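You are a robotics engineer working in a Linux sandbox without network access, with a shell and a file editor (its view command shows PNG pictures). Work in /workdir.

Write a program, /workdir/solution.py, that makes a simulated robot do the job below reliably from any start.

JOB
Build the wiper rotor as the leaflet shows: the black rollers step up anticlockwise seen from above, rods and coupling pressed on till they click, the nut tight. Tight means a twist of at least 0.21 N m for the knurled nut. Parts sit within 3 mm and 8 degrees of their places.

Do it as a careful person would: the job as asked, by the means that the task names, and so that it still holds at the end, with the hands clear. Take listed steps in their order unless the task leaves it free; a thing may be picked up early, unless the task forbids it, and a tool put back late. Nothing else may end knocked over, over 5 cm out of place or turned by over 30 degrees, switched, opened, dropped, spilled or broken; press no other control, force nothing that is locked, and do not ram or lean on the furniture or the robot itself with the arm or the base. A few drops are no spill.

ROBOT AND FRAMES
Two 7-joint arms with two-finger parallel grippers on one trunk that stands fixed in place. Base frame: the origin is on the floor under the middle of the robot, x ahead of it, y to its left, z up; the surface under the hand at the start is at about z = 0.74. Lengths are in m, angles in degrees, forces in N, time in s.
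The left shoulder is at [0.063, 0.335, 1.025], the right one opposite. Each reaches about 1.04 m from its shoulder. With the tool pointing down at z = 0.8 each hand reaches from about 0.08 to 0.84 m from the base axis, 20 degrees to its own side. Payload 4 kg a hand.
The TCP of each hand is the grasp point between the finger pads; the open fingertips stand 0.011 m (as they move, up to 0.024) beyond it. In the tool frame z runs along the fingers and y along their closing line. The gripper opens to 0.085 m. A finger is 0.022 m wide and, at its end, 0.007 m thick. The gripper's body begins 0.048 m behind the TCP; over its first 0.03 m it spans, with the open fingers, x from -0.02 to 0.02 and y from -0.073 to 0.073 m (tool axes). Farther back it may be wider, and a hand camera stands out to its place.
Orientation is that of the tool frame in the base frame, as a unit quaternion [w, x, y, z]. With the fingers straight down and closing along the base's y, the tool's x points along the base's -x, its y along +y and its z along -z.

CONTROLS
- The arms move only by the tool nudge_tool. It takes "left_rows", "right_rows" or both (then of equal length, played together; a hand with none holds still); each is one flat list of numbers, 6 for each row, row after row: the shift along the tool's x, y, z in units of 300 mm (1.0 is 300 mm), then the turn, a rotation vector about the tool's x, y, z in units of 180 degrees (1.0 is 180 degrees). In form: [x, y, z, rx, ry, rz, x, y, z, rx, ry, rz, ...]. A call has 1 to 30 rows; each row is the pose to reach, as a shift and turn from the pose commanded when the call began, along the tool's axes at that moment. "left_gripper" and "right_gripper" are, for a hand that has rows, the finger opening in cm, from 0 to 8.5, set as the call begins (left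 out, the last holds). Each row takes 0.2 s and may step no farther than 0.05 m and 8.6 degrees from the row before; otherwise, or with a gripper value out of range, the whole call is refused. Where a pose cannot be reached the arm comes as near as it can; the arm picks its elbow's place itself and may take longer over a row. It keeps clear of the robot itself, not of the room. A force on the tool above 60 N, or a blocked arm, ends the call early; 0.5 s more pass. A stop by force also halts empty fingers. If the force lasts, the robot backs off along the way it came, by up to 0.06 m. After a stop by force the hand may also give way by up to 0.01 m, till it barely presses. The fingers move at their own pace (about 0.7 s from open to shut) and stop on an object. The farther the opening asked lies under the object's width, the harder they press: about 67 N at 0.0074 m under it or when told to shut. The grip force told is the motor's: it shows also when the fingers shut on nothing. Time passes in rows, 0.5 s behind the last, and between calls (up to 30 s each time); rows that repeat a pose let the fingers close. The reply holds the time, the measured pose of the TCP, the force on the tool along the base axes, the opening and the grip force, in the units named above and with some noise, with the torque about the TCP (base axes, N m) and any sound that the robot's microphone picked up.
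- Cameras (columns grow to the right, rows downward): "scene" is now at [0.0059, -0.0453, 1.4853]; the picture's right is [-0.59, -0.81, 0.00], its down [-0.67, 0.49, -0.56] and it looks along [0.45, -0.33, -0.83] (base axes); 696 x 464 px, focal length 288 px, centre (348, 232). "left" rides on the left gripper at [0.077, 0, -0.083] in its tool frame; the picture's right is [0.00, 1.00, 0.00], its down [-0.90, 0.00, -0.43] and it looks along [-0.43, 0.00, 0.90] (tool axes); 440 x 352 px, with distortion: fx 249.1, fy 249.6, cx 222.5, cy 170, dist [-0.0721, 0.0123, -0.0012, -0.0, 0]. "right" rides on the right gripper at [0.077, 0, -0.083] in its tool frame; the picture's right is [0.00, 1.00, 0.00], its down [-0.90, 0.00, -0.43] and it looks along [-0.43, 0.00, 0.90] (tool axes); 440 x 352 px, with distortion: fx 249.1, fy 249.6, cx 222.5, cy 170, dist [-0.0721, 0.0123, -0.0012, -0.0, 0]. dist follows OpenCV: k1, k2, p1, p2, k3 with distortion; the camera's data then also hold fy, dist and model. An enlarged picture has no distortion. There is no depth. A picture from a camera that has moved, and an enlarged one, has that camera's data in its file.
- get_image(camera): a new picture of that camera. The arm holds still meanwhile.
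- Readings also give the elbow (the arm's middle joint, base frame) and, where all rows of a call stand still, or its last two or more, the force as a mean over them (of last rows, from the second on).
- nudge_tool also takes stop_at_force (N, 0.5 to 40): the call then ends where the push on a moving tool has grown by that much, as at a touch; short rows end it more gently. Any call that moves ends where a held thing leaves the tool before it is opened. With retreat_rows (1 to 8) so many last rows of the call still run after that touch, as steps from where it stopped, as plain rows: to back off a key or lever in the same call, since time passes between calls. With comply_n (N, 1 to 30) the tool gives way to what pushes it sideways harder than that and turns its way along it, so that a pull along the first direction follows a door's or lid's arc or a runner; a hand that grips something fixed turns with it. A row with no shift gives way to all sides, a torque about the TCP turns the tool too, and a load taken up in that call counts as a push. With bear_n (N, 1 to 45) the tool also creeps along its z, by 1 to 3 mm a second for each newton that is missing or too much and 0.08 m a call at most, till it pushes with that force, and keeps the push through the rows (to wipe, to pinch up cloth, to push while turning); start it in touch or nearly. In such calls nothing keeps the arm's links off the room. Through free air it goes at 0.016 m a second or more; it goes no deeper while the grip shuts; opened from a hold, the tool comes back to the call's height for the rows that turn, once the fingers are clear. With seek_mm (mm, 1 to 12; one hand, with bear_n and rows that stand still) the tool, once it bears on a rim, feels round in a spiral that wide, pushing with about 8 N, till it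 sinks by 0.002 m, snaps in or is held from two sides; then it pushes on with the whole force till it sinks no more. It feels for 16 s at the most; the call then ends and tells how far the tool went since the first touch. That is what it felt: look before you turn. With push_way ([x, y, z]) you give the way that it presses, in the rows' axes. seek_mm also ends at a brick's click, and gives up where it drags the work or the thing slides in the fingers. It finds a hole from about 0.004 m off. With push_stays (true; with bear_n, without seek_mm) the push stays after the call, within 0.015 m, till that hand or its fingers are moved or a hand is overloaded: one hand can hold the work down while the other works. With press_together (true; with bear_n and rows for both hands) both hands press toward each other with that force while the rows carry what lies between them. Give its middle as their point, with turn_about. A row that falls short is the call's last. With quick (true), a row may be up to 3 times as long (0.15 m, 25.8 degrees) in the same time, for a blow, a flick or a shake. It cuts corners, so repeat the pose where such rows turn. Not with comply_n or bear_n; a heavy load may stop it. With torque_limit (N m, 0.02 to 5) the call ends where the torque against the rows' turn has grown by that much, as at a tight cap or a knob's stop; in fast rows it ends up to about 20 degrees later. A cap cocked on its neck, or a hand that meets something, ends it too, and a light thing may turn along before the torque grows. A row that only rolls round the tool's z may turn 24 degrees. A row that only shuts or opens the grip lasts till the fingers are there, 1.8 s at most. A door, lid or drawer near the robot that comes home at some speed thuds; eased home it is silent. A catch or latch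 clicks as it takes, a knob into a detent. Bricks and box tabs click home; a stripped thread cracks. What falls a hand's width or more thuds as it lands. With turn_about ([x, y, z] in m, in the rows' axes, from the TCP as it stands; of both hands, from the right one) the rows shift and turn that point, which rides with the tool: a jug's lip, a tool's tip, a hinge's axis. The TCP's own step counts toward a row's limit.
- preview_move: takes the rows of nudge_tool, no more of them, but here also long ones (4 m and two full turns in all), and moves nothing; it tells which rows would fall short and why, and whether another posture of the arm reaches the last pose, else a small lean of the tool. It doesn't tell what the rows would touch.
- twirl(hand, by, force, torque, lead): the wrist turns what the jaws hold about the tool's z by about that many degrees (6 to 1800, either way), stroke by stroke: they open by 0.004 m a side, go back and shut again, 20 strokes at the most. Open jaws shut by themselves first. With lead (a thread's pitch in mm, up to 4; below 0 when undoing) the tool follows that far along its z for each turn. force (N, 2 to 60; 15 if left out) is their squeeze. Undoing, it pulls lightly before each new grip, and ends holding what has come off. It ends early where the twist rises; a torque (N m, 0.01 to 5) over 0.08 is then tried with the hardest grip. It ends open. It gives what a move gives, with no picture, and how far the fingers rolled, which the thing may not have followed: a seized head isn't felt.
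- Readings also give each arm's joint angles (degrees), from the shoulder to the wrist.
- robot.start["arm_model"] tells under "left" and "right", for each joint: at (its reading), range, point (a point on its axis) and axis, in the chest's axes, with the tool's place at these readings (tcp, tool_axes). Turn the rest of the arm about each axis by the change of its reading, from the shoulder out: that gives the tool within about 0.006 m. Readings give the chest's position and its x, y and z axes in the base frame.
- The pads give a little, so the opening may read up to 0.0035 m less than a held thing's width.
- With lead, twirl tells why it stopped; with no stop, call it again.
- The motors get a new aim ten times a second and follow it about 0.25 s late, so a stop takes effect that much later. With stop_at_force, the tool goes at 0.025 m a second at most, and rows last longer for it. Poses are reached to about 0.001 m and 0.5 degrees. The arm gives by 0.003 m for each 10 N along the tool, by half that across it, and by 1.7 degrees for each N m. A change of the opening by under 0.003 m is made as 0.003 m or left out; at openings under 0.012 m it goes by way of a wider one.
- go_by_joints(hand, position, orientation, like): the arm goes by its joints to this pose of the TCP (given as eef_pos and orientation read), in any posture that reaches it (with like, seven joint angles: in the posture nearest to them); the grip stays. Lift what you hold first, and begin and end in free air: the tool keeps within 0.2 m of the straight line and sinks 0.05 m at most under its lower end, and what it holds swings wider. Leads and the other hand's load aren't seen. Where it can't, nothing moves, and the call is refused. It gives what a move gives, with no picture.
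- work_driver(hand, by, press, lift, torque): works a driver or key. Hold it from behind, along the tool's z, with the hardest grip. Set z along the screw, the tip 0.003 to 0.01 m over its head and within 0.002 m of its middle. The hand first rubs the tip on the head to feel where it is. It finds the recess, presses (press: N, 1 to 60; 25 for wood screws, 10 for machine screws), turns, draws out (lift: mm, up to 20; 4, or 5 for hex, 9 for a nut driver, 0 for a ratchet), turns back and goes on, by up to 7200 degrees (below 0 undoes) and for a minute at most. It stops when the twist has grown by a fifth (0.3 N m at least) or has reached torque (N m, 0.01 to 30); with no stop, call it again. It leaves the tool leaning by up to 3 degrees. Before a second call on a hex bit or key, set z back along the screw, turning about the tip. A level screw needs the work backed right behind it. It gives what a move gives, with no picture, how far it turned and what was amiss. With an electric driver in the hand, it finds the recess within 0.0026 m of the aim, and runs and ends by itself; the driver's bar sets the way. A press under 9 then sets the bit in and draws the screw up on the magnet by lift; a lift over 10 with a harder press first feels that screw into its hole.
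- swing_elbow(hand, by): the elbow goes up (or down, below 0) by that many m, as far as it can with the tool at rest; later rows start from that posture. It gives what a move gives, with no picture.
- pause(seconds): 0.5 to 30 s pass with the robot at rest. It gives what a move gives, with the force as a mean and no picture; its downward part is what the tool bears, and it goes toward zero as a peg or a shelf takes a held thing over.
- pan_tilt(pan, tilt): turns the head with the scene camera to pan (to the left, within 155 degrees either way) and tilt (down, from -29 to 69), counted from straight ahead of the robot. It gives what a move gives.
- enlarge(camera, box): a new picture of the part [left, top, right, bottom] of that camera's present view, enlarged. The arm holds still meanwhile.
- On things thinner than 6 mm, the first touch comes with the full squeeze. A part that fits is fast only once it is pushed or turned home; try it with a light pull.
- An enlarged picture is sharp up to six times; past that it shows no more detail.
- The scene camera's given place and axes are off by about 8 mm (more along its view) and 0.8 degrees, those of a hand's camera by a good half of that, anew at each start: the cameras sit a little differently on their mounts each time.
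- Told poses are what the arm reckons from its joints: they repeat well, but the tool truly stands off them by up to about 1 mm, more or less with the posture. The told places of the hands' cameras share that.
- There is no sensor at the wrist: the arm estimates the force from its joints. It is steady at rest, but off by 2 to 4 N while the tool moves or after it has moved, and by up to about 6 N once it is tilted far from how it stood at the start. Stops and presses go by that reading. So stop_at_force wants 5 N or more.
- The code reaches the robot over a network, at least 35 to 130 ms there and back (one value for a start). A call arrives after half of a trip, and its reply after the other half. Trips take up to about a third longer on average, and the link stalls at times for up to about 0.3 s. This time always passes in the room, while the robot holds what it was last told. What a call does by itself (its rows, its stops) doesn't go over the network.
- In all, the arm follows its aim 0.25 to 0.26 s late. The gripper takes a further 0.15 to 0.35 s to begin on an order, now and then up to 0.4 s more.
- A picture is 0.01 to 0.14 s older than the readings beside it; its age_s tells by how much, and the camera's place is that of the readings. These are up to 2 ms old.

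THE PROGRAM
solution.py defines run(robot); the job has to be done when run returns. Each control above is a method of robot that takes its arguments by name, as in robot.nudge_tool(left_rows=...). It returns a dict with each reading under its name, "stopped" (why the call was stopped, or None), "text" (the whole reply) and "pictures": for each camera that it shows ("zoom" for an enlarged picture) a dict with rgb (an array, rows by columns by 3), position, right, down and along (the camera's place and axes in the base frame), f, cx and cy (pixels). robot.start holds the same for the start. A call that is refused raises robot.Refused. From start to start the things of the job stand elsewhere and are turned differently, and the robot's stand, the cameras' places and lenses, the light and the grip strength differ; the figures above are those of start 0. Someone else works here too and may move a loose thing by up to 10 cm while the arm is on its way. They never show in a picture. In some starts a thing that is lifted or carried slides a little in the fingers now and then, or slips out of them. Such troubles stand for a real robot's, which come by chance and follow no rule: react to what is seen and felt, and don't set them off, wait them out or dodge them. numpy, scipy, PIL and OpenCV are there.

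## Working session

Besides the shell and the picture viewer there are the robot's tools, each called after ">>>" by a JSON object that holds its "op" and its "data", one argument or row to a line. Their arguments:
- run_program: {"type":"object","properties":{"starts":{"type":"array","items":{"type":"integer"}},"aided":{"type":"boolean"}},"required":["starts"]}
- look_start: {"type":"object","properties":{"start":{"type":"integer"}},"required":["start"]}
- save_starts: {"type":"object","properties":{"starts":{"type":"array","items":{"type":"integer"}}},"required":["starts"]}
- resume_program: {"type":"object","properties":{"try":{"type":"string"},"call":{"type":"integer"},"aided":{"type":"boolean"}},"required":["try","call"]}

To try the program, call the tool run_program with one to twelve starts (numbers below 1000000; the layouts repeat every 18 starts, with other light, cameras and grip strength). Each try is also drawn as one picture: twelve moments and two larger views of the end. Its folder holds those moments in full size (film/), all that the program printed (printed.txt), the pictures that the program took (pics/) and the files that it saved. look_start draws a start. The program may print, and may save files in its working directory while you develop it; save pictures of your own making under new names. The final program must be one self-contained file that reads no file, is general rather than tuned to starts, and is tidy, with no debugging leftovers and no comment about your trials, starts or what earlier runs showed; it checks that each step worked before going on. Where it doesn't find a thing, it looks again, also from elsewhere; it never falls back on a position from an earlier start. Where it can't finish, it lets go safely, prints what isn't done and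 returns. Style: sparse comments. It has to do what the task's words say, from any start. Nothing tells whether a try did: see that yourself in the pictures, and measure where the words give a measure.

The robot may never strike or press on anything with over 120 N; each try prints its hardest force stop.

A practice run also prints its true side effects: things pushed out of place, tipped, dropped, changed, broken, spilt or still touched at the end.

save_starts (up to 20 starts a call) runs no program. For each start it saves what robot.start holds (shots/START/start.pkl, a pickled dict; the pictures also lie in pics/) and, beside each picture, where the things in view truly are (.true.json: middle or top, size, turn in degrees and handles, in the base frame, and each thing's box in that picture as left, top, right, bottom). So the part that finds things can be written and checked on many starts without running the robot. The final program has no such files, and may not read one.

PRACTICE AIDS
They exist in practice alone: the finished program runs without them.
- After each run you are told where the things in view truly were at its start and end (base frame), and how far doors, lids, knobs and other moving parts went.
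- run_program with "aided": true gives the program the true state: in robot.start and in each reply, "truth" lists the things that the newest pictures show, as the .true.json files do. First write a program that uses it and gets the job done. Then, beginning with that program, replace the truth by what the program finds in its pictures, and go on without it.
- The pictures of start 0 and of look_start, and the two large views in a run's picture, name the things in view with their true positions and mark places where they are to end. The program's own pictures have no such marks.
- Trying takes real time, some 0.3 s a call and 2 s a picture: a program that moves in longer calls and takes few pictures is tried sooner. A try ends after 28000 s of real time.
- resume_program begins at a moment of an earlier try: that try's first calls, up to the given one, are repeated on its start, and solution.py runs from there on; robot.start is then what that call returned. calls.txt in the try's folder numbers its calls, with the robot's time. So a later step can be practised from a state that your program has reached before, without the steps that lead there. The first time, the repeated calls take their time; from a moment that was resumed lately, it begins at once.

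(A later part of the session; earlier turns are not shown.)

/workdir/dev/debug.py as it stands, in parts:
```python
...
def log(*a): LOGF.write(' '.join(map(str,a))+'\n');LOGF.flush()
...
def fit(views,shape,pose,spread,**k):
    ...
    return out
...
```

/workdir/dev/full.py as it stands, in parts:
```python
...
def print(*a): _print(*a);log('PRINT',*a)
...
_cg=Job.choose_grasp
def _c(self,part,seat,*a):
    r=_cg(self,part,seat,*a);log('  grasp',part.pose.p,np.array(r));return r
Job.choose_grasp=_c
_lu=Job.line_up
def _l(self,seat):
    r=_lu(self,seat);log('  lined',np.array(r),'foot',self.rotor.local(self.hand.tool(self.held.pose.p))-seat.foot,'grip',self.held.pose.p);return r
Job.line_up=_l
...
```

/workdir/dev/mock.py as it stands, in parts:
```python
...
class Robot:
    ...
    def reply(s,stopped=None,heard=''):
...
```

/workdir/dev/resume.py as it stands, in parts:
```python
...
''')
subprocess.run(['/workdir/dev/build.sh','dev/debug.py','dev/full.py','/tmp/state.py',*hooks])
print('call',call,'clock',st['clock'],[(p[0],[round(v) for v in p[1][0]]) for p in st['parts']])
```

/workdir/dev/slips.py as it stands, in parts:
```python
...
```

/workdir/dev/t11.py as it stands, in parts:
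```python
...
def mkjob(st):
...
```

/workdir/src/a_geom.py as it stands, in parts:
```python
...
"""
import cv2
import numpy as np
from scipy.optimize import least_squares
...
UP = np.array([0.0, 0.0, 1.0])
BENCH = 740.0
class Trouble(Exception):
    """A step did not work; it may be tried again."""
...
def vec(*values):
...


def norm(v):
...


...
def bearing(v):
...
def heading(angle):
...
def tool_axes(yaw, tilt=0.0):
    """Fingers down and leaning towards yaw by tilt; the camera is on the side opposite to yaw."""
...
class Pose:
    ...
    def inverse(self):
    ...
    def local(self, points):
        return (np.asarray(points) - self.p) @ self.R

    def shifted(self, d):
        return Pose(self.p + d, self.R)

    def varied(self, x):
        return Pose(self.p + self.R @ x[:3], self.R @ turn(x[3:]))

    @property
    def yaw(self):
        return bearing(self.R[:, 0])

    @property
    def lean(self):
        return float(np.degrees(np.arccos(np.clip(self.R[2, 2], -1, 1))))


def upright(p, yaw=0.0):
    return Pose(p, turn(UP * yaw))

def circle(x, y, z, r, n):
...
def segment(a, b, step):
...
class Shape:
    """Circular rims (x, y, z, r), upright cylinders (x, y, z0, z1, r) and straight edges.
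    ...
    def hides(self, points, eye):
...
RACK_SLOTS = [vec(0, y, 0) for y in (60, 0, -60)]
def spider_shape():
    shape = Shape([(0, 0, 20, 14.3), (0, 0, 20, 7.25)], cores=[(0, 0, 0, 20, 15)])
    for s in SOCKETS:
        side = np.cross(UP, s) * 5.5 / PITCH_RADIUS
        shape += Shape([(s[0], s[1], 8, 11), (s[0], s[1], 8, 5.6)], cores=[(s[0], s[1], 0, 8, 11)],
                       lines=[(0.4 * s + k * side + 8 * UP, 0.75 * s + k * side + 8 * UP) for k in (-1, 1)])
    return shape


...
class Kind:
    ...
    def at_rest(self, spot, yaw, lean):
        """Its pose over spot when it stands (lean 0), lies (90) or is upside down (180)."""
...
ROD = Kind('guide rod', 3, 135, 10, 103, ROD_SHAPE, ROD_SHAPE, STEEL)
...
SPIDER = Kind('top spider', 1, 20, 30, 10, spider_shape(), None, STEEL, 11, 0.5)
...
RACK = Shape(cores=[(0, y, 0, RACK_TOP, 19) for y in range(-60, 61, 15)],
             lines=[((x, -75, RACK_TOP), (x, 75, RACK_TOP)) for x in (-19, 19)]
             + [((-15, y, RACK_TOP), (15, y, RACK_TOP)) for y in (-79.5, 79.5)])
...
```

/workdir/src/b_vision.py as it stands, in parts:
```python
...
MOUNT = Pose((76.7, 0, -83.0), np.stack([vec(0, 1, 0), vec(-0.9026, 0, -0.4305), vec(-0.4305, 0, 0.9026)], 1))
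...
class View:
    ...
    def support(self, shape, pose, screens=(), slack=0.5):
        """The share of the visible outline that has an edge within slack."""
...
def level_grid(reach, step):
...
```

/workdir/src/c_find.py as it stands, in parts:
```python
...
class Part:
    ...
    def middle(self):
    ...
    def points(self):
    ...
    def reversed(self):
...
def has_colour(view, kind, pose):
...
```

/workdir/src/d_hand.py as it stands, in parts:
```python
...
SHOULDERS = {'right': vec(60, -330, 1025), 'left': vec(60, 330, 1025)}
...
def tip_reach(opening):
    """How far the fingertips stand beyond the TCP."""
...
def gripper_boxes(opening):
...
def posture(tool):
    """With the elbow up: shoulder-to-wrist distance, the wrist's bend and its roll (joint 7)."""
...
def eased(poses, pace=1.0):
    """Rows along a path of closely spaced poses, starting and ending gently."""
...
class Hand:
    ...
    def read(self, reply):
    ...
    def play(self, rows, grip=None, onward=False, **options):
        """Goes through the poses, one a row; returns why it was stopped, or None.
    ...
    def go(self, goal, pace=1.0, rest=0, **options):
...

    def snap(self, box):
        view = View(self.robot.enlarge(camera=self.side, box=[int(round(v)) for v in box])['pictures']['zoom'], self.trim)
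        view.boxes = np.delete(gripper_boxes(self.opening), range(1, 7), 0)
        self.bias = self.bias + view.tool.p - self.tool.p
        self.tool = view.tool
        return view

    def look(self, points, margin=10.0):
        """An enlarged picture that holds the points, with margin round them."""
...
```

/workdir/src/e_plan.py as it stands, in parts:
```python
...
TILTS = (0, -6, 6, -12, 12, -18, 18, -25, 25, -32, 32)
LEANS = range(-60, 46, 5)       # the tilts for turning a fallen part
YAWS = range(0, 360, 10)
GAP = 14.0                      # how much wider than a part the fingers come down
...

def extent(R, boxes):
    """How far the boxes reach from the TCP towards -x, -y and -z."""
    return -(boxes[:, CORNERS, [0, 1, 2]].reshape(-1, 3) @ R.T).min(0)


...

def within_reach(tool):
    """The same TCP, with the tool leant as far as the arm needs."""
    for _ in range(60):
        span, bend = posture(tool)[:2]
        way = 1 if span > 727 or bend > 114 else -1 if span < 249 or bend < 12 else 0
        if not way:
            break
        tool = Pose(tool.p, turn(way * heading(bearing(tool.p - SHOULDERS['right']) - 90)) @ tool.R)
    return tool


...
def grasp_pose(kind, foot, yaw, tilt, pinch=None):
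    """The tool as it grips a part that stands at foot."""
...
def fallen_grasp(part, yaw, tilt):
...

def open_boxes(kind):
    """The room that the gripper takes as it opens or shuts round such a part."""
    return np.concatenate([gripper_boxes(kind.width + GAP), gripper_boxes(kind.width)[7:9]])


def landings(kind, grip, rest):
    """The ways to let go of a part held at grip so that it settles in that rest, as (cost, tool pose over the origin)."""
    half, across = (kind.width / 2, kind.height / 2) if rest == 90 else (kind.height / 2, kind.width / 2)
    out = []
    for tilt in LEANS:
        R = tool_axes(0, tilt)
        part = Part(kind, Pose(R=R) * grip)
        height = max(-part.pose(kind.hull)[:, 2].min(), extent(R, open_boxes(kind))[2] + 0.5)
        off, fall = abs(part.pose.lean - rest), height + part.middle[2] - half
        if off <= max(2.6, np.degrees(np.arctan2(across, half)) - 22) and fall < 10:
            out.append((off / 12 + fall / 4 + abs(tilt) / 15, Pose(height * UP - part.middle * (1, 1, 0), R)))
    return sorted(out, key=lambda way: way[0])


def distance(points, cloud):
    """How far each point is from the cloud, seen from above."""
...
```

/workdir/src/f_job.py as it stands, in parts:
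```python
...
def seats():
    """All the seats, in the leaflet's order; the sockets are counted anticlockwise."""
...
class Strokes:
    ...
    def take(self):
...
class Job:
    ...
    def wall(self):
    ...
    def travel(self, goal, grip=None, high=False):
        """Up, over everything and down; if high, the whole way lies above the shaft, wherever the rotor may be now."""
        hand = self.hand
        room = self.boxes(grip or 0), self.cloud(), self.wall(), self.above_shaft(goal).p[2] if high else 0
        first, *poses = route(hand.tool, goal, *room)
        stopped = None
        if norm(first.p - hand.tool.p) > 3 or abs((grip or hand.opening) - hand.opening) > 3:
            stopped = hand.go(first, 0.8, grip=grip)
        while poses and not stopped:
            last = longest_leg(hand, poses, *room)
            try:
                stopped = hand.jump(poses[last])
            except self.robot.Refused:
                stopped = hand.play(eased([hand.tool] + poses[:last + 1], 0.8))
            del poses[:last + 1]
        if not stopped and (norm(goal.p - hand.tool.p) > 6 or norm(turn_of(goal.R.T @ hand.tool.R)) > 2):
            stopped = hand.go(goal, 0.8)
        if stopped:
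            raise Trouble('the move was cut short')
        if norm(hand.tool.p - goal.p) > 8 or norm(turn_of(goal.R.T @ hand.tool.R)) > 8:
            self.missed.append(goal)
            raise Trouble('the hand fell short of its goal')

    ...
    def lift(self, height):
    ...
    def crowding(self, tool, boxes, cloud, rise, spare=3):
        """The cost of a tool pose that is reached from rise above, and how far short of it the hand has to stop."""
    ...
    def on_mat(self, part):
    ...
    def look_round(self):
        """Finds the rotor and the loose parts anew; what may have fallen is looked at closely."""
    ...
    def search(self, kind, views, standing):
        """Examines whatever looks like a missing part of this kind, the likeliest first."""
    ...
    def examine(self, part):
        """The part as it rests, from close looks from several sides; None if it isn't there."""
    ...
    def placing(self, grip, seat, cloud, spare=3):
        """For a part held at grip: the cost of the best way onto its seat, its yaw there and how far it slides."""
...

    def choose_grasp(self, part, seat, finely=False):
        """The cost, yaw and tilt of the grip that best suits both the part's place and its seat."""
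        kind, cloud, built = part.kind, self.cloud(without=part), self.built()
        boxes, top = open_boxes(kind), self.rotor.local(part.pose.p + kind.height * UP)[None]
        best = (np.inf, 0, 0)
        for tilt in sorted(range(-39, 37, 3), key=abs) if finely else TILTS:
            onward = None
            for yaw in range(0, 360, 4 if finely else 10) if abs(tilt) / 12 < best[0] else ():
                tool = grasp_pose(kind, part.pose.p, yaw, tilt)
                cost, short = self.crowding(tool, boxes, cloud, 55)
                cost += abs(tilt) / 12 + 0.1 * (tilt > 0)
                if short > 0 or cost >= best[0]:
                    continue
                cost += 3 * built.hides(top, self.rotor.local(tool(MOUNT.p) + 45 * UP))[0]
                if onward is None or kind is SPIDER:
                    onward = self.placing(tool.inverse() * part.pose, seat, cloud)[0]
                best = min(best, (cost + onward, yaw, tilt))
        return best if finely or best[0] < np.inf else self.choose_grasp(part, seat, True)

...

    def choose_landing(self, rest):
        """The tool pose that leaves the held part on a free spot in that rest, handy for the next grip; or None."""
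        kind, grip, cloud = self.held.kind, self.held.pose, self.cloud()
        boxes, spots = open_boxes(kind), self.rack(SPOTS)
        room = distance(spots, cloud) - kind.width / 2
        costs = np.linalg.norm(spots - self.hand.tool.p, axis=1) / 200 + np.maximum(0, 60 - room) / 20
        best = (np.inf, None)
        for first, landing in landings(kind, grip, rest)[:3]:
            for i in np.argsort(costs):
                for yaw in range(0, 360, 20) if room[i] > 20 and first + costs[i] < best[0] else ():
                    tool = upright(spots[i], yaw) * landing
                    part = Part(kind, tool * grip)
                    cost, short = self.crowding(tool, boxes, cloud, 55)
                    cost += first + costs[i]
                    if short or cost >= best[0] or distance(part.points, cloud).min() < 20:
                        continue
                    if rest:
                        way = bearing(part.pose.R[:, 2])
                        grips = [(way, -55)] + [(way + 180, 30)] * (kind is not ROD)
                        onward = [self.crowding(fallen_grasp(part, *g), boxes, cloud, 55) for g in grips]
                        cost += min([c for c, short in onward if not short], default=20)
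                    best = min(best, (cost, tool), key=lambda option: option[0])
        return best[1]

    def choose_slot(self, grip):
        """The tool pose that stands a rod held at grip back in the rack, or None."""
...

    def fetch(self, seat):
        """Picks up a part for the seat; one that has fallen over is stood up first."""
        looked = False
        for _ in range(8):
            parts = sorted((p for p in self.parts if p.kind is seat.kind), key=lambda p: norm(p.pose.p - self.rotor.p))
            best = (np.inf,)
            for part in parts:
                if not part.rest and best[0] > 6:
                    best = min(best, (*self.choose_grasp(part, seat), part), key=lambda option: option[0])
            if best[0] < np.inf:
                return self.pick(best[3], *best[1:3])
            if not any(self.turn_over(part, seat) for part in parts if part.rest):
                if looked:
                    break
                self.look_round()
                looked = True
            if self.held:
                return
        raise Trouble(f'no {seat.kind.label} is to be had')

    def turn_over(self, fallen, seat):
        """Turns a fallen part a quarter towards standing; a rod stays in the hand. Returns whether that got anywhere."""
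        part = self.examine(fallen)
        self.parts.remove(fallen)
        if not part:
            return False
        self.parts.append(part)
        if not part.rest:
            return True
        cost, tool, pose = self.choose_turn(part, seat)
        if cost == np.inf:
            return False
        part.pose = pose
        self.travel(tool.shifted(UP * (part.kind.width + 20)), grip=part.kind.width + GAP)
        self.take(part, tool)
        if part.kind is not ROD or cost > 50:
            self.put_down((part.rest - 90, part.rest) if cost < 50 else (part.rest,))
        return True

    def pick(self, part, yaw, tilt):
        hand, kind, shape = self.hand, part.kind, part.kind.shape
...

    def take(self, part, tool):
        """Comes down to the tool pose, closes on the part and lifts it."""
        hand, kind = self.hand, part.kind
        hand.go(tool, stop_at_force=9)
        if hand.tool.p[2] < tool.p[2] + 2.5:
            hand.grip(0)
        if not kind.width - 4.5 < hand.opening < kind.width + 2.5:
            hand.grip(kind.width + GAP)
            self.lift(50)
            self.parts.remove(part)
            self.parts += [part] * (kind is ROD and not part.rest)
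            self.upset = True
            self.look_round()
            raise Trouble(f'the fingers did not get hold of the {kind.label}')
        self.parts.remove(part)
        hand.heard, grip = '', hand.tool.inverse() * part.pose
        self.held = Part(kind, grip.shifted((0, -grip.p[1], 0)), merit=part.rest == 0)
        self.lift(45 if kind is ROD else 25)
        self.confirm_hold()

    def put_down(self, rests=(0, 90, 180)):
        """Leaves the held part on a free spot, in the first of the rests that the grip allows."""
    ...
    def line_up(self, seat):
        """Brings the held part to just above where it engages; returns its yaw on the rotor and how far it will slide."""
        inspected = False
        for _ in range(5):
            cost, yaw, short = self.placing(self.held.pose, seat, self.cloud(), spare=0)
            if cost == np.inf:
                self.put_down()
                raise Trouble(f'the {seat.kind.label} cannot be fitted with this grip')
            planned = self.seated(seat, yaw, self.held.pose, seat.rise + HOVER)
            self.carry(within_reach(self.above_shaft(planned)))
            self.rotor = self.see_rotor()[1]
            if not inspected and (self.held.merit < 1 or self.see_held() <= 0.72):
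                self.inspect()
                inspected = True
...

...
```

```bash
cd /workdir && python dev/slips.py 014 | cut -c1-200; cat dev/mock.py
```

```text
018_start7/l pick 19 coupling jump<travel<carry t 23.7..25.4 path 520..646 z 83 w 30.8 
020_start1/l pick 6 thrust ring on rod C play<go<insert t 13.7..16.8 path 744..794 z 120 w 21.6 
020_start13/ pick 1 guide rod A play<go<lift t 0.0..1.4 path 0..45 z 171 w 9.9 
020_start4/l pick 4 thrust ring on rod A jump<travel<carry t 2.5..8.1 path 51..54 z 77 w 21.6 
020_start4/l pick 7 thrust ring on rod C jump<travel<put_down t 5.2..10.3 path 55..90 z 83 w 21.1 
020_start5/l pick 2 guide rod B play<go<lift t 0.0..1.5 path 0..45 z 172 w 9.5 
020_start7/l pick 10 white roller in layer 2 of rod jump<travel<carry t 8.2..10.0 path 284..360 z 242 w 25.2 thud
021_start1/l pick 4 thrust ring on rod A play<go<travel t 1.2..2.6 path 25..58 z 85 w 21.6 
021_start1/l pick 9 white roller in layer 1 of rod jump<travel<carry t 6.5..7.1 path 193..193 z 229 w 25.1 thud
021_start1/l pick 45 coupling jump<travel<carry t 2.5..5.9 path 58..113 z 82 w 33.5 
021_start13/ pick 6 thrust ring on rod C jump<travel<carry t 8.4..10.1 path 206..302 z 237 w 22.1 thud
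021_start13/ pick 7 thrust ring on rod C play<go<travel t 7.8..9.1 path 58..141 z 166 w 22.7 
021_start17/ pick 3 guide rod C play<go<lift t 0.0..1.4 path 0..46 z 172 w 10.1 
021_start20/ pick 8 white roller in layer 1 of rod jump<travel<carry t 2.5..4.6 path 50..51 z 87 w 25.5 
021_start25/ pick 1 guide rod A jump<travel<carry t 7.8..9.8 path 386..469 z 231 w 9.7 thud
021_start25/ pick 2 guide rod A play<go<lift t 0.0..1.2 path 0..46 z 173 w 9.7 
021_start5/l pick 5 thrust ring on rod B play<go<travel t 1.2..2.5 path 25..49 z 75 w 21.6 
021_start5/l pick 10 white roller in layer 1 of rod play<go<travel t 6.3..7.6 path 50..129 z 167 w 25.2 
021_start5/l pick 20 knurled nut play<go<travel t 1.2..2.7 path 25..61 z 93 w 32.0 
"""Offline stand-in for the robot: kinematics, crude contacts and a ray-cast picture. usage: mock.py start [solution] [fault...]"""
import sys,os,pickle,json,runpy,time
import numpy as np, cv2
G={}
for f in ('a_geom','b_vision','d_hand','e_plan'): exec(open(f'/workdir/src/{f}.py').read(),G)
globals().update({k:v for k,v in G.items() if not k.startswith('__')})
THREAD_RUN=11
STEELC,BRASS=(150,150,152),(190,160,70)
TUBES={ROD:[(0,0,0,129,5,0,STEELC),(0,0,129,130.5,4.5,0,STEELC),(0,0,130.5,132,3.8,0,STEELC),(0,0,132,133.5,3.1,0,STEELC),(0,0,133.5,135,2.5,0,(200,200,200))],RING:[(0,0,0,9,10.7,6.3,(190,135,75))],BLACK:[(0,0,0,20,12.8,7.3,(25,25,27))],
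 WHITE:[(0,0,0,36,12.8,7.3,(225,225,228))],DISH:[(0,0,0,12,27,24.4,STEELC),(0,0,0,3,25,7,(110,110,112)),(0,0,0,14,12,7.25,STEELC)],
 NUT:[(0,0,5,17,15.6,6.25,BRASS),(0,0,0,5,10.7,6.25,BRASS)],COUPLING:[(0,0,0,22,16.7,5.3,(220,130,40)),(0,0,15,22,6,0,(220,130,40))],
 SPIDER:[(0,0,0,20,14.5,7.25,STEELC)]+[(s[0],s[1],0,8,11,5.6,STEELC) for s in SOCKETS]}
ROTOR=[(0,0,0,12,60,0,(120,120,124))]+[(x,y,12,20,10.6,6.7,(175,175,178)) for x,y,_ in SOCKETS]+[(x,y,a,b,r-.3,0,STEELC) for x,y,a,b,r in SHAFT.cores]
class Thing:
    def __init__(s,kind,pose): s.kind,s.pose,s.on=kind,pose,False
def cast(eye,D,things,boxes):
    n=len(D);T=(BENCH-eye[2])/np.minimum(D[:,2],-1e-3);C=np.tile(vec(55,88,68),(n,1))
    def put(i,t,ok,col,N):
        ok=ok&(t>1)&(t<T[i]);j=i[ok];T[j]=t[ok];C[j]=vec(*col)*(0.55+0.45*np.clip(N[ok]@vec(.3,.3,.9),-.5,1))[:,None]
    Dn=D/np.linalg.norm(D,axis=1)[:,None]
    def near(c,r):
        v=c-eye;return np.nonzero(v@v-(Dn@v)**2<r*r)[0]
    for tubes,P in things:
        for x,y,z0,z1,r,ri,col in tubes:
            i=near(P((x,y,(z0+z1)/2)),np.hypot(r,(z1-z0)/2)+1)
            if not len(i): continue
            o=P.local(eye)-(x,y,0);d=D[i]@P.R
            for z,sg in((z1,1),(z0,-1)):
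                t=(z-o[2])/(d[:,2]+1e-12);q=np.hypot(*(o[:2]+t[:,None]*d[:,:2]).T)
                put(i,t,(q<r)&(q>=ri),col,np.tile(sg*P.R[:,2],(len(i),1)))
            for rr,sg in((r,-1),(ri,1)):
                if not rr: continue
                a=(d[:,:2]**2).sum(1)+1e-12;b=d[:,:2]@o[:2];disc=b*b-a*(o[:2]@o[:2]-rr*rr)
                t=(-b+sg*np.sqrt(np.maximum(disc,0)))/a;p=o+t[:,None]*d
                put(i,t,(disc>0)&(p[:,2]>z0)&(p[:,2]<z1),vec(*col)*(1 if sg<0 else .6),(-sg*p*(1,1,0)/rr)@P.R.T)
    for lo,hi,P,col in boxes:
        lo,hi=vec(*lo),vec(*hi);i=near(P((lo+hi)/2),norm(hi-lo)/2+1)
        if not len(i): continue
        o=P.local(eye);d=D[i]@P.R+1e-12;a,b=(lo-o)/d,(hi-o)/d;m=np.minimum(a,b);t=m.max(1)
        put(i,t,t<np.maximum(a,b).min(1),col,(-np.eye(3)[m.argmax(1)]*np.sign(d))@P.R.T)
    return C
class Robot:
    class Refused(Exception): pass
    def __init__(s,start,faults):
        s.start=pickle.load(open(f'/workdir/shots/{start%18}/start.pkl','rb'));s.rng=np.random.default_rng(start);s.faults=faults
        th={}
        for c in ['scene','left','right']:
            for t in json.load(open(f'/workdir/shots/{start%18}/pics/000_{c}.true.json'))['things']: th[(t['name'],tuple(t['centre']))]=t
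        K={'thrust ring':RING,'short roller':BLACK,'long roller':WHITE,'top spider':SPIDER,'distributor dish':DISH};s.things=[];rods=[]
        for t in th.values():
            p=vec(1000*t['centre'][0],1000*t['centre'][1],BENCH);yaw=[v for k,v in t.items() if 'turn' in k or 'yaw' in k][0]
            if t['name']=='rotor shaft': s.rotor=upright(p,yaw-90)
            elif t['name']=='guide rod': rods.append(p)
            elif t['name'] in K: s.things.append(Thing(K[t['name']],upright(p,yaw)))
        s.rack=upright(min(rods,key=lambda p:p[1])-(0,60,0));s.leaf=s.rack*upright((50,-45,0));s.things+=[Thing(ROD,upright(s.rack(q))) for q in RACK_SLOTS]
        for k in LOOSE:
            while sum(t.kind is k for t in s.things)<k.count:
                p=s.rack((s.rng.uniform(-400,0),s.rng.uniform(-200,330),0))
                if min(norm(p-t.pose.p)-30*(t.kind is SPIDER) for t in s.things)>62 and norm(p-s.rotor.p)>100: s.things.append(Thing(k,upright(p)))
        s.tool={};s.w={'left':85,'right':85};s.t=0;s.held=None;s.F=0;s.tq=0;s.calls=0;s.pics=0;s.trim=np.r_[s.rng.normal(0,2.5,3),s.rng.normal(0,.3,3)];s.picks=0;s.carry=0;s.sunk=0
        s.C=Chain(s.start,'right');s.q=vec(*s.start['right_joint angles']);s.hits=set()
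        for h in s.w: w,x,y,z=s.start[h+'_orientation'];s.tool[h]=Pose(1000*vec(*s.start[h+'_eef_pos']),Rotation.from_quat([x,y,z,w]).as_matrix())
    def reply(s,stopped=None,heard=''):
        r=dict(stopped=stopped,text=heard,clock=s.t,pictures={});s.calls+=1
        for h,T in s.tool.items():
            x,y,z,w=Rotation.from_matrix(T.R).as_quat()
            r.update({h+'_eef_pos':list(T.p/1000),h+'_orientation':[w,x,y,z],h+'_opening':s.w[h]/1000,h+'_force':[0,0,s.F],h+'_ft_torque':[0,0,s.tq+s.rng.normal(0,.12)],h+'_joint angles':list(s.q),h+'_elbow':[0]*3,h+'_grasp_force':50})
        return r
    def floor(s,t,free=False):
        q=s.rotor.local(t.pose.p);r=np.hypot(*q[:2]);k=t.kind
        if r>60 or t.pose.lean>20: return BENCH
        below=[o for o in s.things if o is not t and o.on and norm((o.pose.p-t.pose.p)[:2])<4 and o.kind is not ROD]
        if r<2.5: z=max([BENCH+SHOULDER]+[o.pose.p[2]+o.kind.height for o in below]);return z+(max(0,getattr(t,'run',THREAD_RUN)) if k is NUT else 4 if k is COUPLING else 0)
        if min(norm((q-c)[:2]) for c in SOCKETS)<2.5: return BENCH+ROD_FOOT if k is ROD else max([BENCH+20]+[o.pose.p[2]+o.kind.height for o in below])
        return BENCH+12
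    def lay(s,t,p,yaw,lean=90):
        on=norm((p-s.rotor.p)[:2])<60
        t.pose=t.kind.at_rest(vec(p[0],p[1],BENCH+12*on),yaw,0 if lean==180 and not t.kind.keyed else lean)
    def grip(s,w):
        T=s.tool['right']
        if s.held and w>s.held.kind.width:
            t=s.held;s.held=None;s.F=s.tq=s.sunk=0;z=s.floor(t);t.on=z>BENCH+12 or z==BENCH+ROD_FOOT
            cone=np.degrees(np.arctan2(t.kind.width,t.kind.height));ln=t.pose.lean
            if ln>max(cone,5): s.lay(t,t.pose((0,0,t.kind.height/2)),bearing(t.pose.R[:,2]),180 if ln>180-cone else 90)
            elif ln>4 and not t.on: t.pose=upright((*t.pose((0,0,t.kind.height/2))[:2],BENCH),0)
            else:
                if not t.on and t.pose.p[2]-z>4: print('MOCK drop',t.kind.label,t.pose.p[2]-z)
                xy=min([s.rotor.p]+[s.rotor(c) for c in SOCKETS],key=lambda c:norm((c-t.pose.p)[:2]))[:2] if t.on else t.pose.p[:2]
                t.pose=upright((*xy,z),t.pose.yaw)
        if not s.held:
            for t in s.things:
                a=T.local(t.pose(np.linspace(0,t.kind.height,30)[:,None]*UP));a=a[(abs(a[:,0])<12)&(a[:,2]>-16)&(a[:,2]<tip_reach(t.kind.width)+2)&(abs(a[:,1])<s.w['right']/2)]
                if len(a) and w<t.kind.width:
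                    t.pose=t.pose.shifted(-a[0,1]*T.R[:,1])
                    if t.pose.lean>45 and not t.kind.keyed and (T.R.T@t.pose.R[:,2])[2]>0: t.pose=t.pose*Pose(t.kind.height*UP,turn([0,180,0]))
                    s.held,s.g=t,T.inverse()*t.pose;s.carry=0;s.picks+=not t.on;break
        s.w['right']=s.held.kind.width-1.5 if s.held else w
    def nudge_tool(s,left_rows=None,right_rows=None,left_gripper=None,right_gripper=None,stop_at_force=None,quick=False,torque_limit=None,bear_n=None,push_way=None,seek_mm=None):
        if bear_n:
            s.F=bear_n;s.sunk=bear_n/1.2*bool(s.held);s.t+=1.4;return s.reply(None,'heard: snap' if bear_n>(20 if not s.held else 13) else '')
        h='left' if left_rows else 'right';rows=np.array(left_rows or right_rows).reshape(-1,6);assert 1<=len(rows)<=30
        O=s.tool[h].shifted(-s.sunk*UP*(h=='right'));P=[O]+[O*Pose(300*r[:3],turn(180*r[3:])) for r in rows]
        for a,b in zip(P,P[1:]):
            v=turn_of(a.R.T@b.R);lim=3 if quick else 1
            if norm(b.p-a.p)>50*lim or norm(v)>(24 if norm(v[:2])<.01 else 8.6*lim): print('MOCK refused',norm(b.p-a.p),v);raise s.Refused('row')
        s.t+=.2*len(rows)+.6
        if h=='left':
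            s.tool[h]=P[-1];return s.reply()
        if right_gripper is not None: s.grip(10*right_gripper)
        heard='';F0=s.F;tq0=s.tq
        for a,b in zip(P,P[1:]):
            sp=posture(b)
            if sp[0]>734 or abs(sp[2])>175 or sp[1]>120: print('MOCK posture',np.round(sp),b.p.round())
            n=1+int(max(norm(b.p-a.p)/(.5 if stop_at_force else 50),norm(turn_of(a.R.T@b.R))/3*bool(torque_limit)))
            for k in range(1,n+1):
                T=Pose(a.p+(b.p-a.p)*k/n,a.R@turn(turn_of(a.R.T@b.R)*k/n));t=s.held
                if t:
                    yaw=t.pose.yaw;t.pose=T*s.g;s.carry+=norm((T.p-s.tool[h].p)[:2])
                    if t.kind is NUT and t.on:
                        t.run=getattr(t,'run',THREAD_RUN)+wrap(t.pose.yaw-yaw)*THREAD_PITCH/360;over=-t.run*360/THREAD_PITCH-35
                        if over>0:
                            t.run+=over*THREAD_PITCH/360
                            if 'weak' not in s.faults:
                                M=upright(s.rotor.p,-over)*Pose(-s.rotor.p);s.rotor=M*s.rotor
                                for o in s.things:
                                    if o.on and o is not t: o.pose=M*o.pose
                        s.tq=min(max(0,-t.run*360/THREAD_PITCH*.009),max(0,s.tq-.1*wrap(t.pose.yaw-yaw)))
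                    s.sunk=max(0,s.floor(t)-t.pose(t.kind.hull)[:,2].min());s.F=1.2*s.sunk;T=T.shifted(s.sunk*UP);t.pose=T*s.g
                    if t.kind in(ROD,COUPLING) and s.F>11 and F0<=11 and s.floor(t)>BENCH: heard='heard: snap'
                    if s.slips(): s.tool[h]=T;return s.reply('the held thing left the tool','heard: thud')
                s.tool[h]=T
                if k==n: s.track(T)
                if stop_at_force and s.F-F0>stop_at_force: return s.reply('force',heard)
                if torque_limit and s.tq-tq0>torque_limit: return s.reply('torque',heard)
        return s.reply(None,heard)
    def pause(s,seconds): s.t+=seconds;return s.reply()
    def track(s,G):
        for _ in range(3):
            T,P,A=s.C.forward(s.q);e=np.r_[(G.p-T.p)/1000,np.radians(turn_of(G.R@T.R.T))]
            s.q=s.q+np.degrees(np.linalg.pinv(np.vstack([np.cross(A,T.p-P).T/1000,A.T]),1e-3)@e)
        s.watch(G,P)
    def watch(s,T,P):
        def once(*a):
            if a[0] not in s.hits: print('MOCK',*a,'t',round(s.t))
            s.hits.add(a[0])
        if (abs(s.q)>[175,126,175,145,175,117,175]).any(): once('limit',s.q.round())
        if P[3,1]-62<s.rack.p[1]-250: once('elbow at wall',P[3].round())
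        B=gripper_boxes(s.w['right'])
        if T.p[1]-extent(T.R,B)[1]<s.rack.p[1]-250: once('hand at wall',T.p.round())
        if T.p[2]-extent(T.R,B)[2]<BENCH-1: once('hand in mat',T.p.round())
        for name,X in [(t.kind.label,t.pose(t.kind.hull)) for t in s.things if t is not s.held]+[('furniture',np.vstack([s.rack(RACK.tops()),s.leaf(LEAFLET)])),('shaft',s.rotor((DISC+SHAFT).tops()))]:
            q=T.local(X)[:,None]
            if ((q>B[:,0]+1.5)&(q<B[:,1]-1.5)).all(-1).any(): once('touch '+name,T.p.round())
    def go_by_joints(s,hand,position,orientation,like):
        w,x,y,z=orientation;G=Pose(1000*vec(*position),Rotation.from_quat([x,y,z,w]).as_matrix());q0,q1=s.q,vec(*like)
        E=s.C.forward(q1)[0]
        if norm(E.p-G.p)>3 or norm(turn_of(E.R.T@G.R))>1 or (abs(q1)>[175,126,175,145,175,117,175]).any(): print('MOCK jump refused',G.p.round(),q1.round(),norm(E.p-G.p));raise s.Refused('joints')
        s.t+=.8+abs(q1-q0).max()/20;s.jumps=getattr(s,'jumps',0)+1
        for s.q in np.linspace(q0,q1,12)[1:]:
            T,P,_=s.C.forward(s.q);s.watch(T,P);s.carry+=norm((T.p-s.tool[hand].p)[:2]);s.tool[hand]=T
            if s.held:
                s.held.pose=T*s.g
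                if s.slips(): return s.reply('the held thing left the tool','heard: thud')
        s.tool[hand]=G
        if s.held: s.held.pose=G*s.g
        return s.reply()
    def slips(s):
        t=s.held
        for f in s.faults:
            if f==f'seat{s.picks}' and s.floor(t)>BENCH+12*(t.kind is not ROD) and s.floor(t)!=BENCH+12 or f==f'slot{s.picks}' and t.pose.p[2]>BENCH+10:
                s.faults=[g for g in s.faults if g!=f];s.grip(85);s.w['right']=0;print('MOCK slide',t.kind.label,t.pose.p.round());return True
            if f==f'drop{s.picks}' and s.carry>60:
                s.faults=[g for g in s.faults if g!=f];s.held=None;s.w['right']=0;s.lay(t,t.pose.p+np.r_[s.rng.normal(0,15,2),0],s.rng.uniform(0,360),180 if 'flip' in s.faults else 90);print('MOCK slip',t.kind.label,t.pose.p.round())
                return True
    def enlarge(s,camera,box):
        l,t,r,b=box;k=min(440/(r-l),352/(b-t));W,H=int(round((r-l)*k)),int(round((b-t)*k));f=LENS_F*k*.95;c=((LENS_CENTRE-(l,t))*k-(W/2,H/2))*.95+(W/2,H/2)
        T=s.tool['right'];told=T*MOUNT;E=told.varied(s.trim);u,v=np.meshgrid(np.arange(W)+.5,np.arange(H)+.5)
        D=np.stack([(u-c[0])/f,(v-c[1])/f,1+0*u],-1).reshape(-1,3)@E.R.T
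        boxes=[((-19,-79.5,0),(19,79.5,30),s.rack,(200,200,205)),((0,0,0),(1,420,300),s.leaf*Pose(R=turn([0,27.5,0])),(235,230,225))]+[(a,b,T,(40,40,42)) for a,b in gripper_boxes(s.w['right'])[7:]]
        for t in s.things:
            if t.kind is SPIDER: boxes+=[((12,-5.5,0),(35,5.5,8),t.pose*upright((0,0,0),120*j),STEELC) for j in range(3)]
        C=cast(E.p,D,[(TUBES[t.kind],t.pose) for t in s.things]+[(ROTOR,s.rotor)],boxes).reshape(H,W,3)
        rgb=np.clip(cv2.GaussianBlur(C,(0,0),.9)+s.rng.normal(0,1.5,C.shape),0,255).astype(np.uint8);s.pics+=1;s.t+=.2
        return dict(pictures=dict(zoom=dict(rgb=rgb,position=told.p/1000,right=told.R[:,0],down=told.R[:,1],along=told.R[:,2],f=f,cx=c[0],cy=c[1])))
if __name__=='__main__':
    st=int(sys.argv[1]);d=f'/workdir/mock/{st}';os.system(f'rm -rf {d};mkdir -p {d};cp /workdir/solution.py {d}');os.chdir(d);t0=time.time()
    R=Robot(st,sys.argv[2:]);runpy.run_path('solution.py')['run'](R)
    print('MOCK end',st,'on',sum(t.on for t in R.things),'/',len(R.things),'t %.0f jumps %d calls %d pics %d real %.0f'%(R.t,R.jumps,R.calls,R.pics,time.time()-t0))
```

```bash
cd /workdir && cp -r src src_021
python - <<'EOF'
p='src/a_geom.py';s=open(p).read()
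s=s.replace('''cores=[(s[0], s[1], 0, 8, 11)],
                       lines=''','''cores=[(s[0], s[1], 0, 8, 11), (*0.55 * s[:2], 0, 8, 5.5)],
                       lines=''')
s=s.replace('''        shape += Shape([(s[0], s[1], 8, 11), (s[0], s[1], 8, 5.6)], cores=[(s[0], s[1], 0, 8, 11), (*0.55 * s[:2], 0, 8, 5.5)],
''','''        shape += Shape([(*s[:2], 8, 11), (*s[:2], 8, 5.6)], cores=[(*s[:2], 0, 8, 11), (*0.55 * s[:2], 0, 8, 5.5)],
''')
open(p,'w').write(s)

p='src/e_plan.py';s=open(p).read()
s=s.replace('''def within_reach(tool):
    """The same TCP, with the tool leant as far as the arm needs."""
    for _ in range(60):
        span, bend = posture(tool)[:2]
        way = 1 if span > 727 or bend > 114 else -1 if span < 249 or bend < 12 else 0
''','''def within_reach(tool, spare=0):
    """The same TCP, with the tool leant as far as the arm needs; spare keeps the wrist from straightening out."""
    for _ in range(80):
        span, bend, _, swivel = posture(tool)
        way = 1 if span > 727 or bend > 114 else -1 if span < 249 or bend < 12 + spare or swivel > 87 - 2 * spare else 0
''')
s=s.replace('''    for _ in range(5):
        poses = [within_reach(Pose((pose.p[0], pose.p[1], z), pose.R)) for pose, z in zip(poses, heights)]
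''','''    spares = [0] + [9] * (len(poses) - 2) + [0]
    for _ in range(5):
        poses = [within_reach(Pose((*pose.p[:2], z), pose.R), spare) for pose, z, spare in zip(poses, heights, spares)]
''')
s=s.replace('''def open_boxes(kind):
    """The room that the gripper takes as it opens or shuts round such a part."""
    return np.concatenate([gripper_boxes(kind.width + GAP), gripper_boxes(kind.width)[7:9]])
''','''def open_boxes(kind, gap=GAP):
    """The room that the gripper takes as it opens or shuts round such a part."""
    return np.concatenate([gripper_boxes(kind.width + gap), gripper_boxes(kind.width)[7:9]])


def any_grips(part):
    """Every way to take hold of a part, as (cost, tool pose, gap, its pose once the pads have squared it)."""
    kind, axis, floor = part.kind, part.pose.R[:, 2], part.points[:, 2].min() + 0.5
    if abs(axis[2]) > 0.98:
        ways = [(part.middle + (kind.height / 2 - 4) * UP, yaw, 0) for yaw in range(0, 360, 6)]
    else:
        ways = [(part.middle + along * axis, bearing(axis) + back + skew, skew) for back in (0, 180)
                for along in (range(-56, 57, 14) if kind is ROD else [0]) for skew in (0, -10, 10, -20, 20)]
    grips = []
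    for spot, yaw, skew in ways:
        pose = upright(spot, skew) * part.pose.shifted(-spot)
        for tilt, aside in product(range(-45, 46, 5), (0, -7, 7)):
            R = tool_axes(yaw, tilt)
            depth = min(5, (spot[2] - floor - 11 * abs(R[2, 0]) - aside * R[2, 0]) / -R[2, 2])
            if depth > 1:
                cost = abs(tilt) / 15 + abs(aside) / 7 + abs(skew) / 5 + norm((spot - part.middle)[:2]) / 40
                tool = Pose(spot - R @ (aside, 0, tip_reach(kind.width) - depth), R)
                grips.append((cost, tool, 9 + abs(skew) / 2, pose))
    return sorted(grips, key=lambda grip: grip[0])
''')
open(p,'w').write(s)

p='src/a_geom.py';s=open(p).read()
s=s.replace("import cv2\n","from itertools import product\n\nimport cv2\n",1)
open(p,'w').write(s)

p='src/d_hand.py';s=open(p).read()
s=s.replace('''    def snap(self, box):''','''    def raise_elbow(self, wall):
        if 1000 * self.reply[self.side + '_elbow'][1] < wall + 140:
            self.read(self.robot.swing_elbow(hand=self.side, by=0.15))

    def snap(self, box):''')
open(p,'w').write(s)

p='src/f_job.py';s=open(p).read()
s=s.replace('''            except self.robot.Refused:
                stopped = hand.play(eased([hand.tool] + poses[:last + 1], 0.8))
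''','''            except self.robot.Refused:
                last = min(last, 5)
                stopped = hand.play(eased([hand.tool] + poses[:last + 1], 0.8))
                hand.raise_elbow(self.wall())
''')
old=s[s.index("    def choose_grasp("):s.index("    def choose_landing(")]
new='''    def choose_grasp(self, part, seat):
        """The cost and tool pose of the grip that best suits both the part's place and its seat."""
        kind, cloud, built = part.kind, self.cloud(without=part), self.built()
        boxes, top = open_boxes(kind), self.rotor.local(part.pose.p + kind.height * UP)[None]
        best = (np.inf, None)
        for tilt in TILTS:
            onward = None
            for yaw in YAWS if abs(tilt) / 12 < best[0] else ():
                tool = grasp_pose(kind, part.pose.p, yaw, tilt)
                cost, short = self.crowding(tool, boxes, cloud, 55)
                cost += abs(tilt) / 12 + 0.1 * (tilt > 0)
                if short > 0 or cost >= best[0]:
                    continue
                cost += 3 * built.hides(top, self.rotor.local(tool(MOUNT.p) + 45 * UP))[0]
                if onward is None or kind is SPIDER:
                    onward = self.placing(tool.inverse() * part.pose, seat, cloud)[0]
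                best = min(best, (cost + onward, tool), key=price)
        return best

    def choose_turn(self, part, seat):
        """For a fallen part: the cost and tool pose of a grip that lets it be turned a quarter, and its pose."""
        kind, cloud, options = part.kind, self.cloud(without=part), [(np.inf, None, None)]
        for way in [part] if kind.keyed else [part, part.reversed()]:
            for yaw in bearing(way.pose.R[:, 2]) + vec(0, 180) if part.rest == 90 else range(0, 360, 20):
                for tilt in LEANS:
                    tool = fallen_grasp(way, yaw, tilt)
                    cost, short = self.crowding(tool, open_boxes(kind), cloud, 55)
                    if cost == np.inf or short:
                        continue
                    grip, onward = tool.inverse() * way.pose, np.inf
                    if kind is not ROD:
                        onward = min([c for c, _ in landings(kind, grip, part.rest - 90)], default=np.inf)
                    elif tilt < -45 and grip.R[0, 2] < 0:
                        onward = min(self.placing(grip, seat, cloud)[0], 10 if self.choose_slot(grip) else np.inf)
                    options.append((cost + abs(tilt) / 15 + onward, tool, way.pose))
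        return min(options, key=price)

    def choose_shift(self, part):
        """Of any_grips, the best that gets at the part, if narrowly; or None."""
        cloud, best = self.cloud(without=part), (np.inf, None)
        for grip in any_grips(part):
            if grip[0] < best[0]:
                cost, short = self.crowding(grip[1], open_boxes(part.kind, grip[2]) + [[1.5], [-1.5]], cloud, 55)
                best = min(best, (np.inf if short else grip[0] + cost, grip), key=price)
        return best[1]

'''
s=s.replace(old,new)
s=s.replace("best = min(best, (cost, tool), key=lambda option: option[0])","best = min(best, (cost, tool), key=price)")
old=s[s.index("    def fetch("):s.index("    def take(self, part, tool):")]
new='''    def fetch(self, seat):
        """Picks up a part for the seat; one that has fallen over or is hemmed in is seen to first."""
        looked = False
        for _ in range(10):
            parts = sorted((p for p in self.parts if p.kind is seat.kind), key=lambda p: norm(p.pose.p - self.rotor.p))
            best = (np.inf,)
            for part in parts:
                if part.standing and best[0] > 6:
                    best = min(best, (*self.choose_grasp(part, seat), part), key=price)
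            if best[0] < np.inf:
                return self.pick(best[2], best[1])
            if not any(self.make_room(part) if part.standing else self.turn_over(part, seat) for part in parts):
                if looked:
                    break
                self.look_round()
                looked = True
            if self.held:
                return
        raise Trouble(f'no {seat.kind.label} is to be had')

    def review(self, part):
        """Takes a close look at a listed part; returns its new entry, or None if it isn't there."""
        found = self.examine(part)
        self.parts.remove(part)
        self.parts += [found] * bool(found)
        return found

    def turn_over(self, fallen, seat):
        """Turns a fallen part a quarter towards standing; a rod stays in the hand. Returns whether that got anywhere."""
        part = self.review(fallen)
        if not part or part.standing:
            return bool(part)
        cost, tool, pose = self.choose_turn(part, seat)
        if cost == np.inf or part.askew:
            return self.make_room(part)
        part.pose = pose
        self.pick(part, tool)
        if part.kind is not ROD:
            self.put_down((part.rest - 90, part.rest))
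        return True

    def make_room(self, part):
        """Moves the part, or else a neighbour that hems it in, to a free spot; returns whether any could be moved."""
        def apart(other):
            return -1 if other is part else distance(other.points, part.points).min()

        for other in sorted((p for p in self.parts if apart(p) < 60 and (p.kind is not ROD or p.rest)), key=apart):
            other = other if other is part or other.standing else self.review(other)
            grip = other and self.choose_shift(other)
            if grip:
                _, tool, gap, other.pose = grip
                self.pick(other, tool, gap)
                self.put_down((90,) if other.kind is ROD else (0, 90, 180))
                return True
        return False

    def pick(self, part, tool, gap=GAP):
        """Takes the part with the tool at about that pose; one that stands is first measured from close above."""
        hand, kind, shape = self.hand, part.kind, part.kind.shape
        depth = part.points[:, 2].max() - tool((0, 0, tip_reach(kind.width)))[2]
        self.travel(tool.shifted(UP * (depth + 25)), grip=kind.width + gap)
        if part.standing:
            screens, tops = self.screens(), part.pose(shape.tops())
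            view = hand.look(np.vstack([tops, tops - min(60, kind.height) * UP]), 16)
            pose = upright(part.pose.p, part.pose.yaw if kind is SPIDER else tool.yaw + 180)
            pose = fit([view], shape, view.search(shape, [pose], level_grid(10, 0.7), 0.7, screens), (2, 2, 0.7, 0, 0, 4), screens=screens)
            if view.support(shape, pose, screens) < (0.58 if has_colour(view, kind, pose) else 0.8):
                self.parts.remove(part)
                self.look_round()
                raise Trouble(f'the {kind.label} is not where it was')
            tool, part.pose = tool.shifted(pose.p - part.pose.p), pose
            if kind is ROD:
                self.slot = pose.p
            hand.go(tool.shifted(UP * (depth + 5)))
        self.take(part, tool, gap)

'''
s=s.replace(old,new)
s=s.replace("    def take(self, part, tool):","    def take(self, part, tool, gap):")
s=s.replace('''            hand.grip(kind.width + GAP)
            self.lift(50)
            self.parts.remove(part)''','''            hand.grip(kind.width + gap)
            self.lift(50)
            self.parts.remove(part)''')
s=s.replace("merit=part.rest == 0)","merit=part.standing)")
open(p,'w').write(s)

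p='src/e_plan.py';s=open(p).read()
s=s.replace("key=lambda way: way[0])","key=price)").replace("key=lambda grip: grip[0])","key=price)")
s=s.replace('''def extent(R, boxes):''','''def price(option):
    return option[0]


def extent(R, boxes):''')
open(p,'w').write(s)
p='src/c_find.py';s=open(p).read()
s=s.replace('''    @property
    def screen(self):''','''    @property
    def askew(self):
        """Whether it leans on something or lies on top of it."""
        return abs(self.pose.lean - self.rest) > 6 or self.points[:, 2].min() > BENCH + 6

    @property
    def standing(self):
        return not self.rest and not self.askew

    @property
    def screen(self):''')
open(p,'w').write(s)
p='dev/debug.py';s=open(p).read()
s=s.replace("""def _c(self,part,seat,*a):
    r=_cg(self,part,seat,*a);log('  grasp',part.pose.p,np.array(r));return r""","""def _c(self,part,seat,*a):
    r=_cg(self,part,seat,*a);log('  grasp',part.pose.p,'%.1f'%r[0],r[1] and 'yaw %.0f tilt %.0f'%(bearing(r[1].R[:,1])-90,np.degrees(np.arcsin(-r[1].R[2,0]))));return r
_cs=Job.choose_shift
def _sh(self,part):
    r=_cs(self,part);log('  shift',part.kind.label,part.middle,'lean %.0f'%part.pose.lean,r and (round(r[0],1),r[1].p,r[1].R[:,2]*100,r[2]));return r
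Job.choose_shift=_sh""")
open(p,'w').write(s)
EOF
sed -i "s/h+'_elbow':\[0\]\*3/h+'_elbow':list(s.C.forward(s.q)[1][3]\/1000)/; s/    def pause(s,seconds)/    def swing_elbow(s,hand,by): print('MOCK swing');return s.reply()\n    def pause(s,seconds)/" dev/mock.py
sed -i 's/COUPLING:\[(0,0,0,22,16.7,5.3,(220,130,40))/COUPLING:[(0,0,8,12,17,5.3,(25,25,25)),(0,0,0,22,16.8,5.3,(220,170,40))/; s/(0,0,15,22,6,0,(220,130,40))/(0,0,15,22,6,0,(220,170,40))/' dev/mock.py
cat > dev/t15.py <<'EOF'
"""Monte Carlo at planning level: a part drops somewhere and rolls till it meets something; is there a way to get it?"""
exec(open('/workdir/dev/t11.py').read().split("if __name__")[0])
rng=np.random.default_rng(int(sys.argv[1]));S=seats();tally={}
def solid(p): return p.pose(np.vstack([p.kind.shape.tops()*(1,1,t) for t in np.linspace(0,1,12 if p.kind is ROD else 4)]))
for n in range(int(sys.argv[2])):
    st=rng.integers(18);j=mkjob(st);k=rng.integers(19);seat=S[k];kind=seat.kind
    if kind is SPIDER: continue
    for s in S[:k+1]:
        src=min((p for p in j.parts if p.kind is s.kind),key=lambda p:norm(p.pose.p-j.rotor.p));j.parts.remove(src)
    j.fitted=S[:k];j.slot=j.rack(RACK_SLOTS[min(k,2)])
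    foot=j.leaflet(segment((0,0,0),(0,420,0),3)[0])
    obst=np.vstack([solid(p) for p in j.parts]+[j.rotor(circle(0,0,0,r,120)[0]) for r in (60,45,30,15)]+[j.rack(RACK.tops()),foot,j.rack(segment((-430,-250,0),(300,-250,0),3)[0])])
    rest=90 if kind is ROD or rng.random()<.6 else 180 if kind.keyed and rng.random()<.5 else 0
    for _ in range(100):
        t=rng.random();spot=src.pose.p*(1-t)+t*j.rotor.p+np.r_[rng.normal(0,40,2),0];yaw=rng.uniform(0,360)
        part=Part(kind,kind.at_rest(spot,yaw,rest))
        if distance(solid(part),obst).min()>4 and j.on_mat(part) and j.rack.local(spot)[0]>-410 and j.rack.local(spot)[1]>-230: break
    for _ in range(int(rng.exponential(60))):
        q=Part(kind,part.pose.shifted(heading(yaw+90)))
        if distance(solid(q),obst).min()<1.5 or j.rack.local(q.middle)[0]<-415: break
        part=q
    j.parts.append(part);way=[];t0=time.time()
    for _ in range(4):
        if (j.choose_grasp(part,seat) if part.standing else j.choose_turn(part,seat))[0]<np.inf: way.append('direct');break
        if j.choose_shift(part): way.append('shift');break
        ap=lambda o:distance(o.points,part.points).min()
        o=next((o for o in sorted(j.parts,key=ap) if o is not part and ap(o)<60 and (o.kind is not ROD or o.rest) and j.choose_shift(o)),None)
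        if not o: way.append('FAIL');break
        j.parts.remove(o);way.append('room')
    key=' '.join(way);tally[key]=tally.get(key,0)+1
    if way[-1] in('FAIL','room'): print(st,k,kind.label,rest,part.middle[:2].round(),'yaw %.0f'%yaw,'rack',j.rack.local(part.middle)[:2].round(),'leaf',j.leaflet.local(part.middle)[:2].round(),'rotor %.0f'%norm((part.middle-j.rotor.p)[:2]),'reach %.0f'%norm((part.middle-SHOULDERS['right'])[:2]),key,'%.0fs'%(time.time()-t0),flush=True)
print(tally)
EOF
export OMP_NUM_THREADS=1; (timeout 500 python dev/t15.py 1 150 > /tmp/a1.txt 2>&1 &  timeout 500 python dev/t15.py 2 150 > /tmp/a2.txt 2>&1; wait); cat /tmp/a1.txt /tmp/a2.txt
```

```text
17 7 white roller 90 [542. -62.] yaw 199 rack [-183.  233.] leaf [-233.  278.] rotor 80 reach 551 room FAIL 1s
0 13 white roller 90 [492. -60.] yaw 332 rack [-133.  235.] leaf [-183.  280.] rotor 355 reach 510 FAIL 8s
9 18 coupling 90 [704. -40.] yaw 290 rack [ 29. 305.] leaf [-21. 350.] rotor 133 reach 707 FAIL 2s
0 16 distributor dish 90 [ 217. -442.] yaw 120 rack [-408. -147.] leaf [-458. -102.] rotor 192 reach 193 FAIL 0s
15 18 coupling 90 [ 403. -397.] yaw 76 rack [-272. -102.] leaf [-322.  -57.] rotor 80 reach 350 FAIL 1s
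8 7 white roller 90 [706. -40.] yaw 231 rack [-69. 205.] leaf [-119.  250.] rotor 83 reach 708 room FAIL 3s
1 2 guide rod 90 [ 881. -325.] yaw 19 rack [106. -30.] leaf [56. 15.] rotor 240 reach 821 FAIL 2s
8 1 guide rod 90 [ 817. -121.] yaw 271 rack [ 42. 124.] leaf [ -8. 169.] rotor 135 reach 786 room FAIL 3s
8 2 guide rod 90 [ 750. -185.] yaw 255 rack [-25.  60.] leaf [-75. 105.] rotor 95 reach 705 room room FAIL 19s
{'direct': 96, 'shift': 33, 'room direct': 3, 'room FAIL': 3, 'FAIL': 5, 'room shift': 1, 'room room FAIL': 1}
10 7 white roller 90 [494. -88.] yaw 249 rack [-231.  157.] leaf [-281.  202.] rotor 77 reach 497 FAIL 2s
7 3 thrust ring 90 [604. -15.] yaw 162 rack [-71. 230.] leaf [-121.  275.] rotor 73 reach 628 room FAIL 3s
8 4 thrust ring 90 [701. -56.] yaw 254 rack [-74. 189.] leaf [-124.  234.] rotor 66 reach 697 room room FAIL 5s
1 3 thrust ring 90 [ 676. -181.] yaw 296 rack [-99. 114.] leaf [-149.  159.] rotor 73 reach 633 room FAIL 5s
13 7 white roller 90 [530.  19.] yaw 58 rack [-195.  364.] leaf [-245.  409.] rotor 172 reach 586 FAIL 7s
{'direct': 97, 'shift': 41, 'FAIL': 2, 'room FAIL': 2, 'room direct': 3, 'room room FAIL': 1}
```

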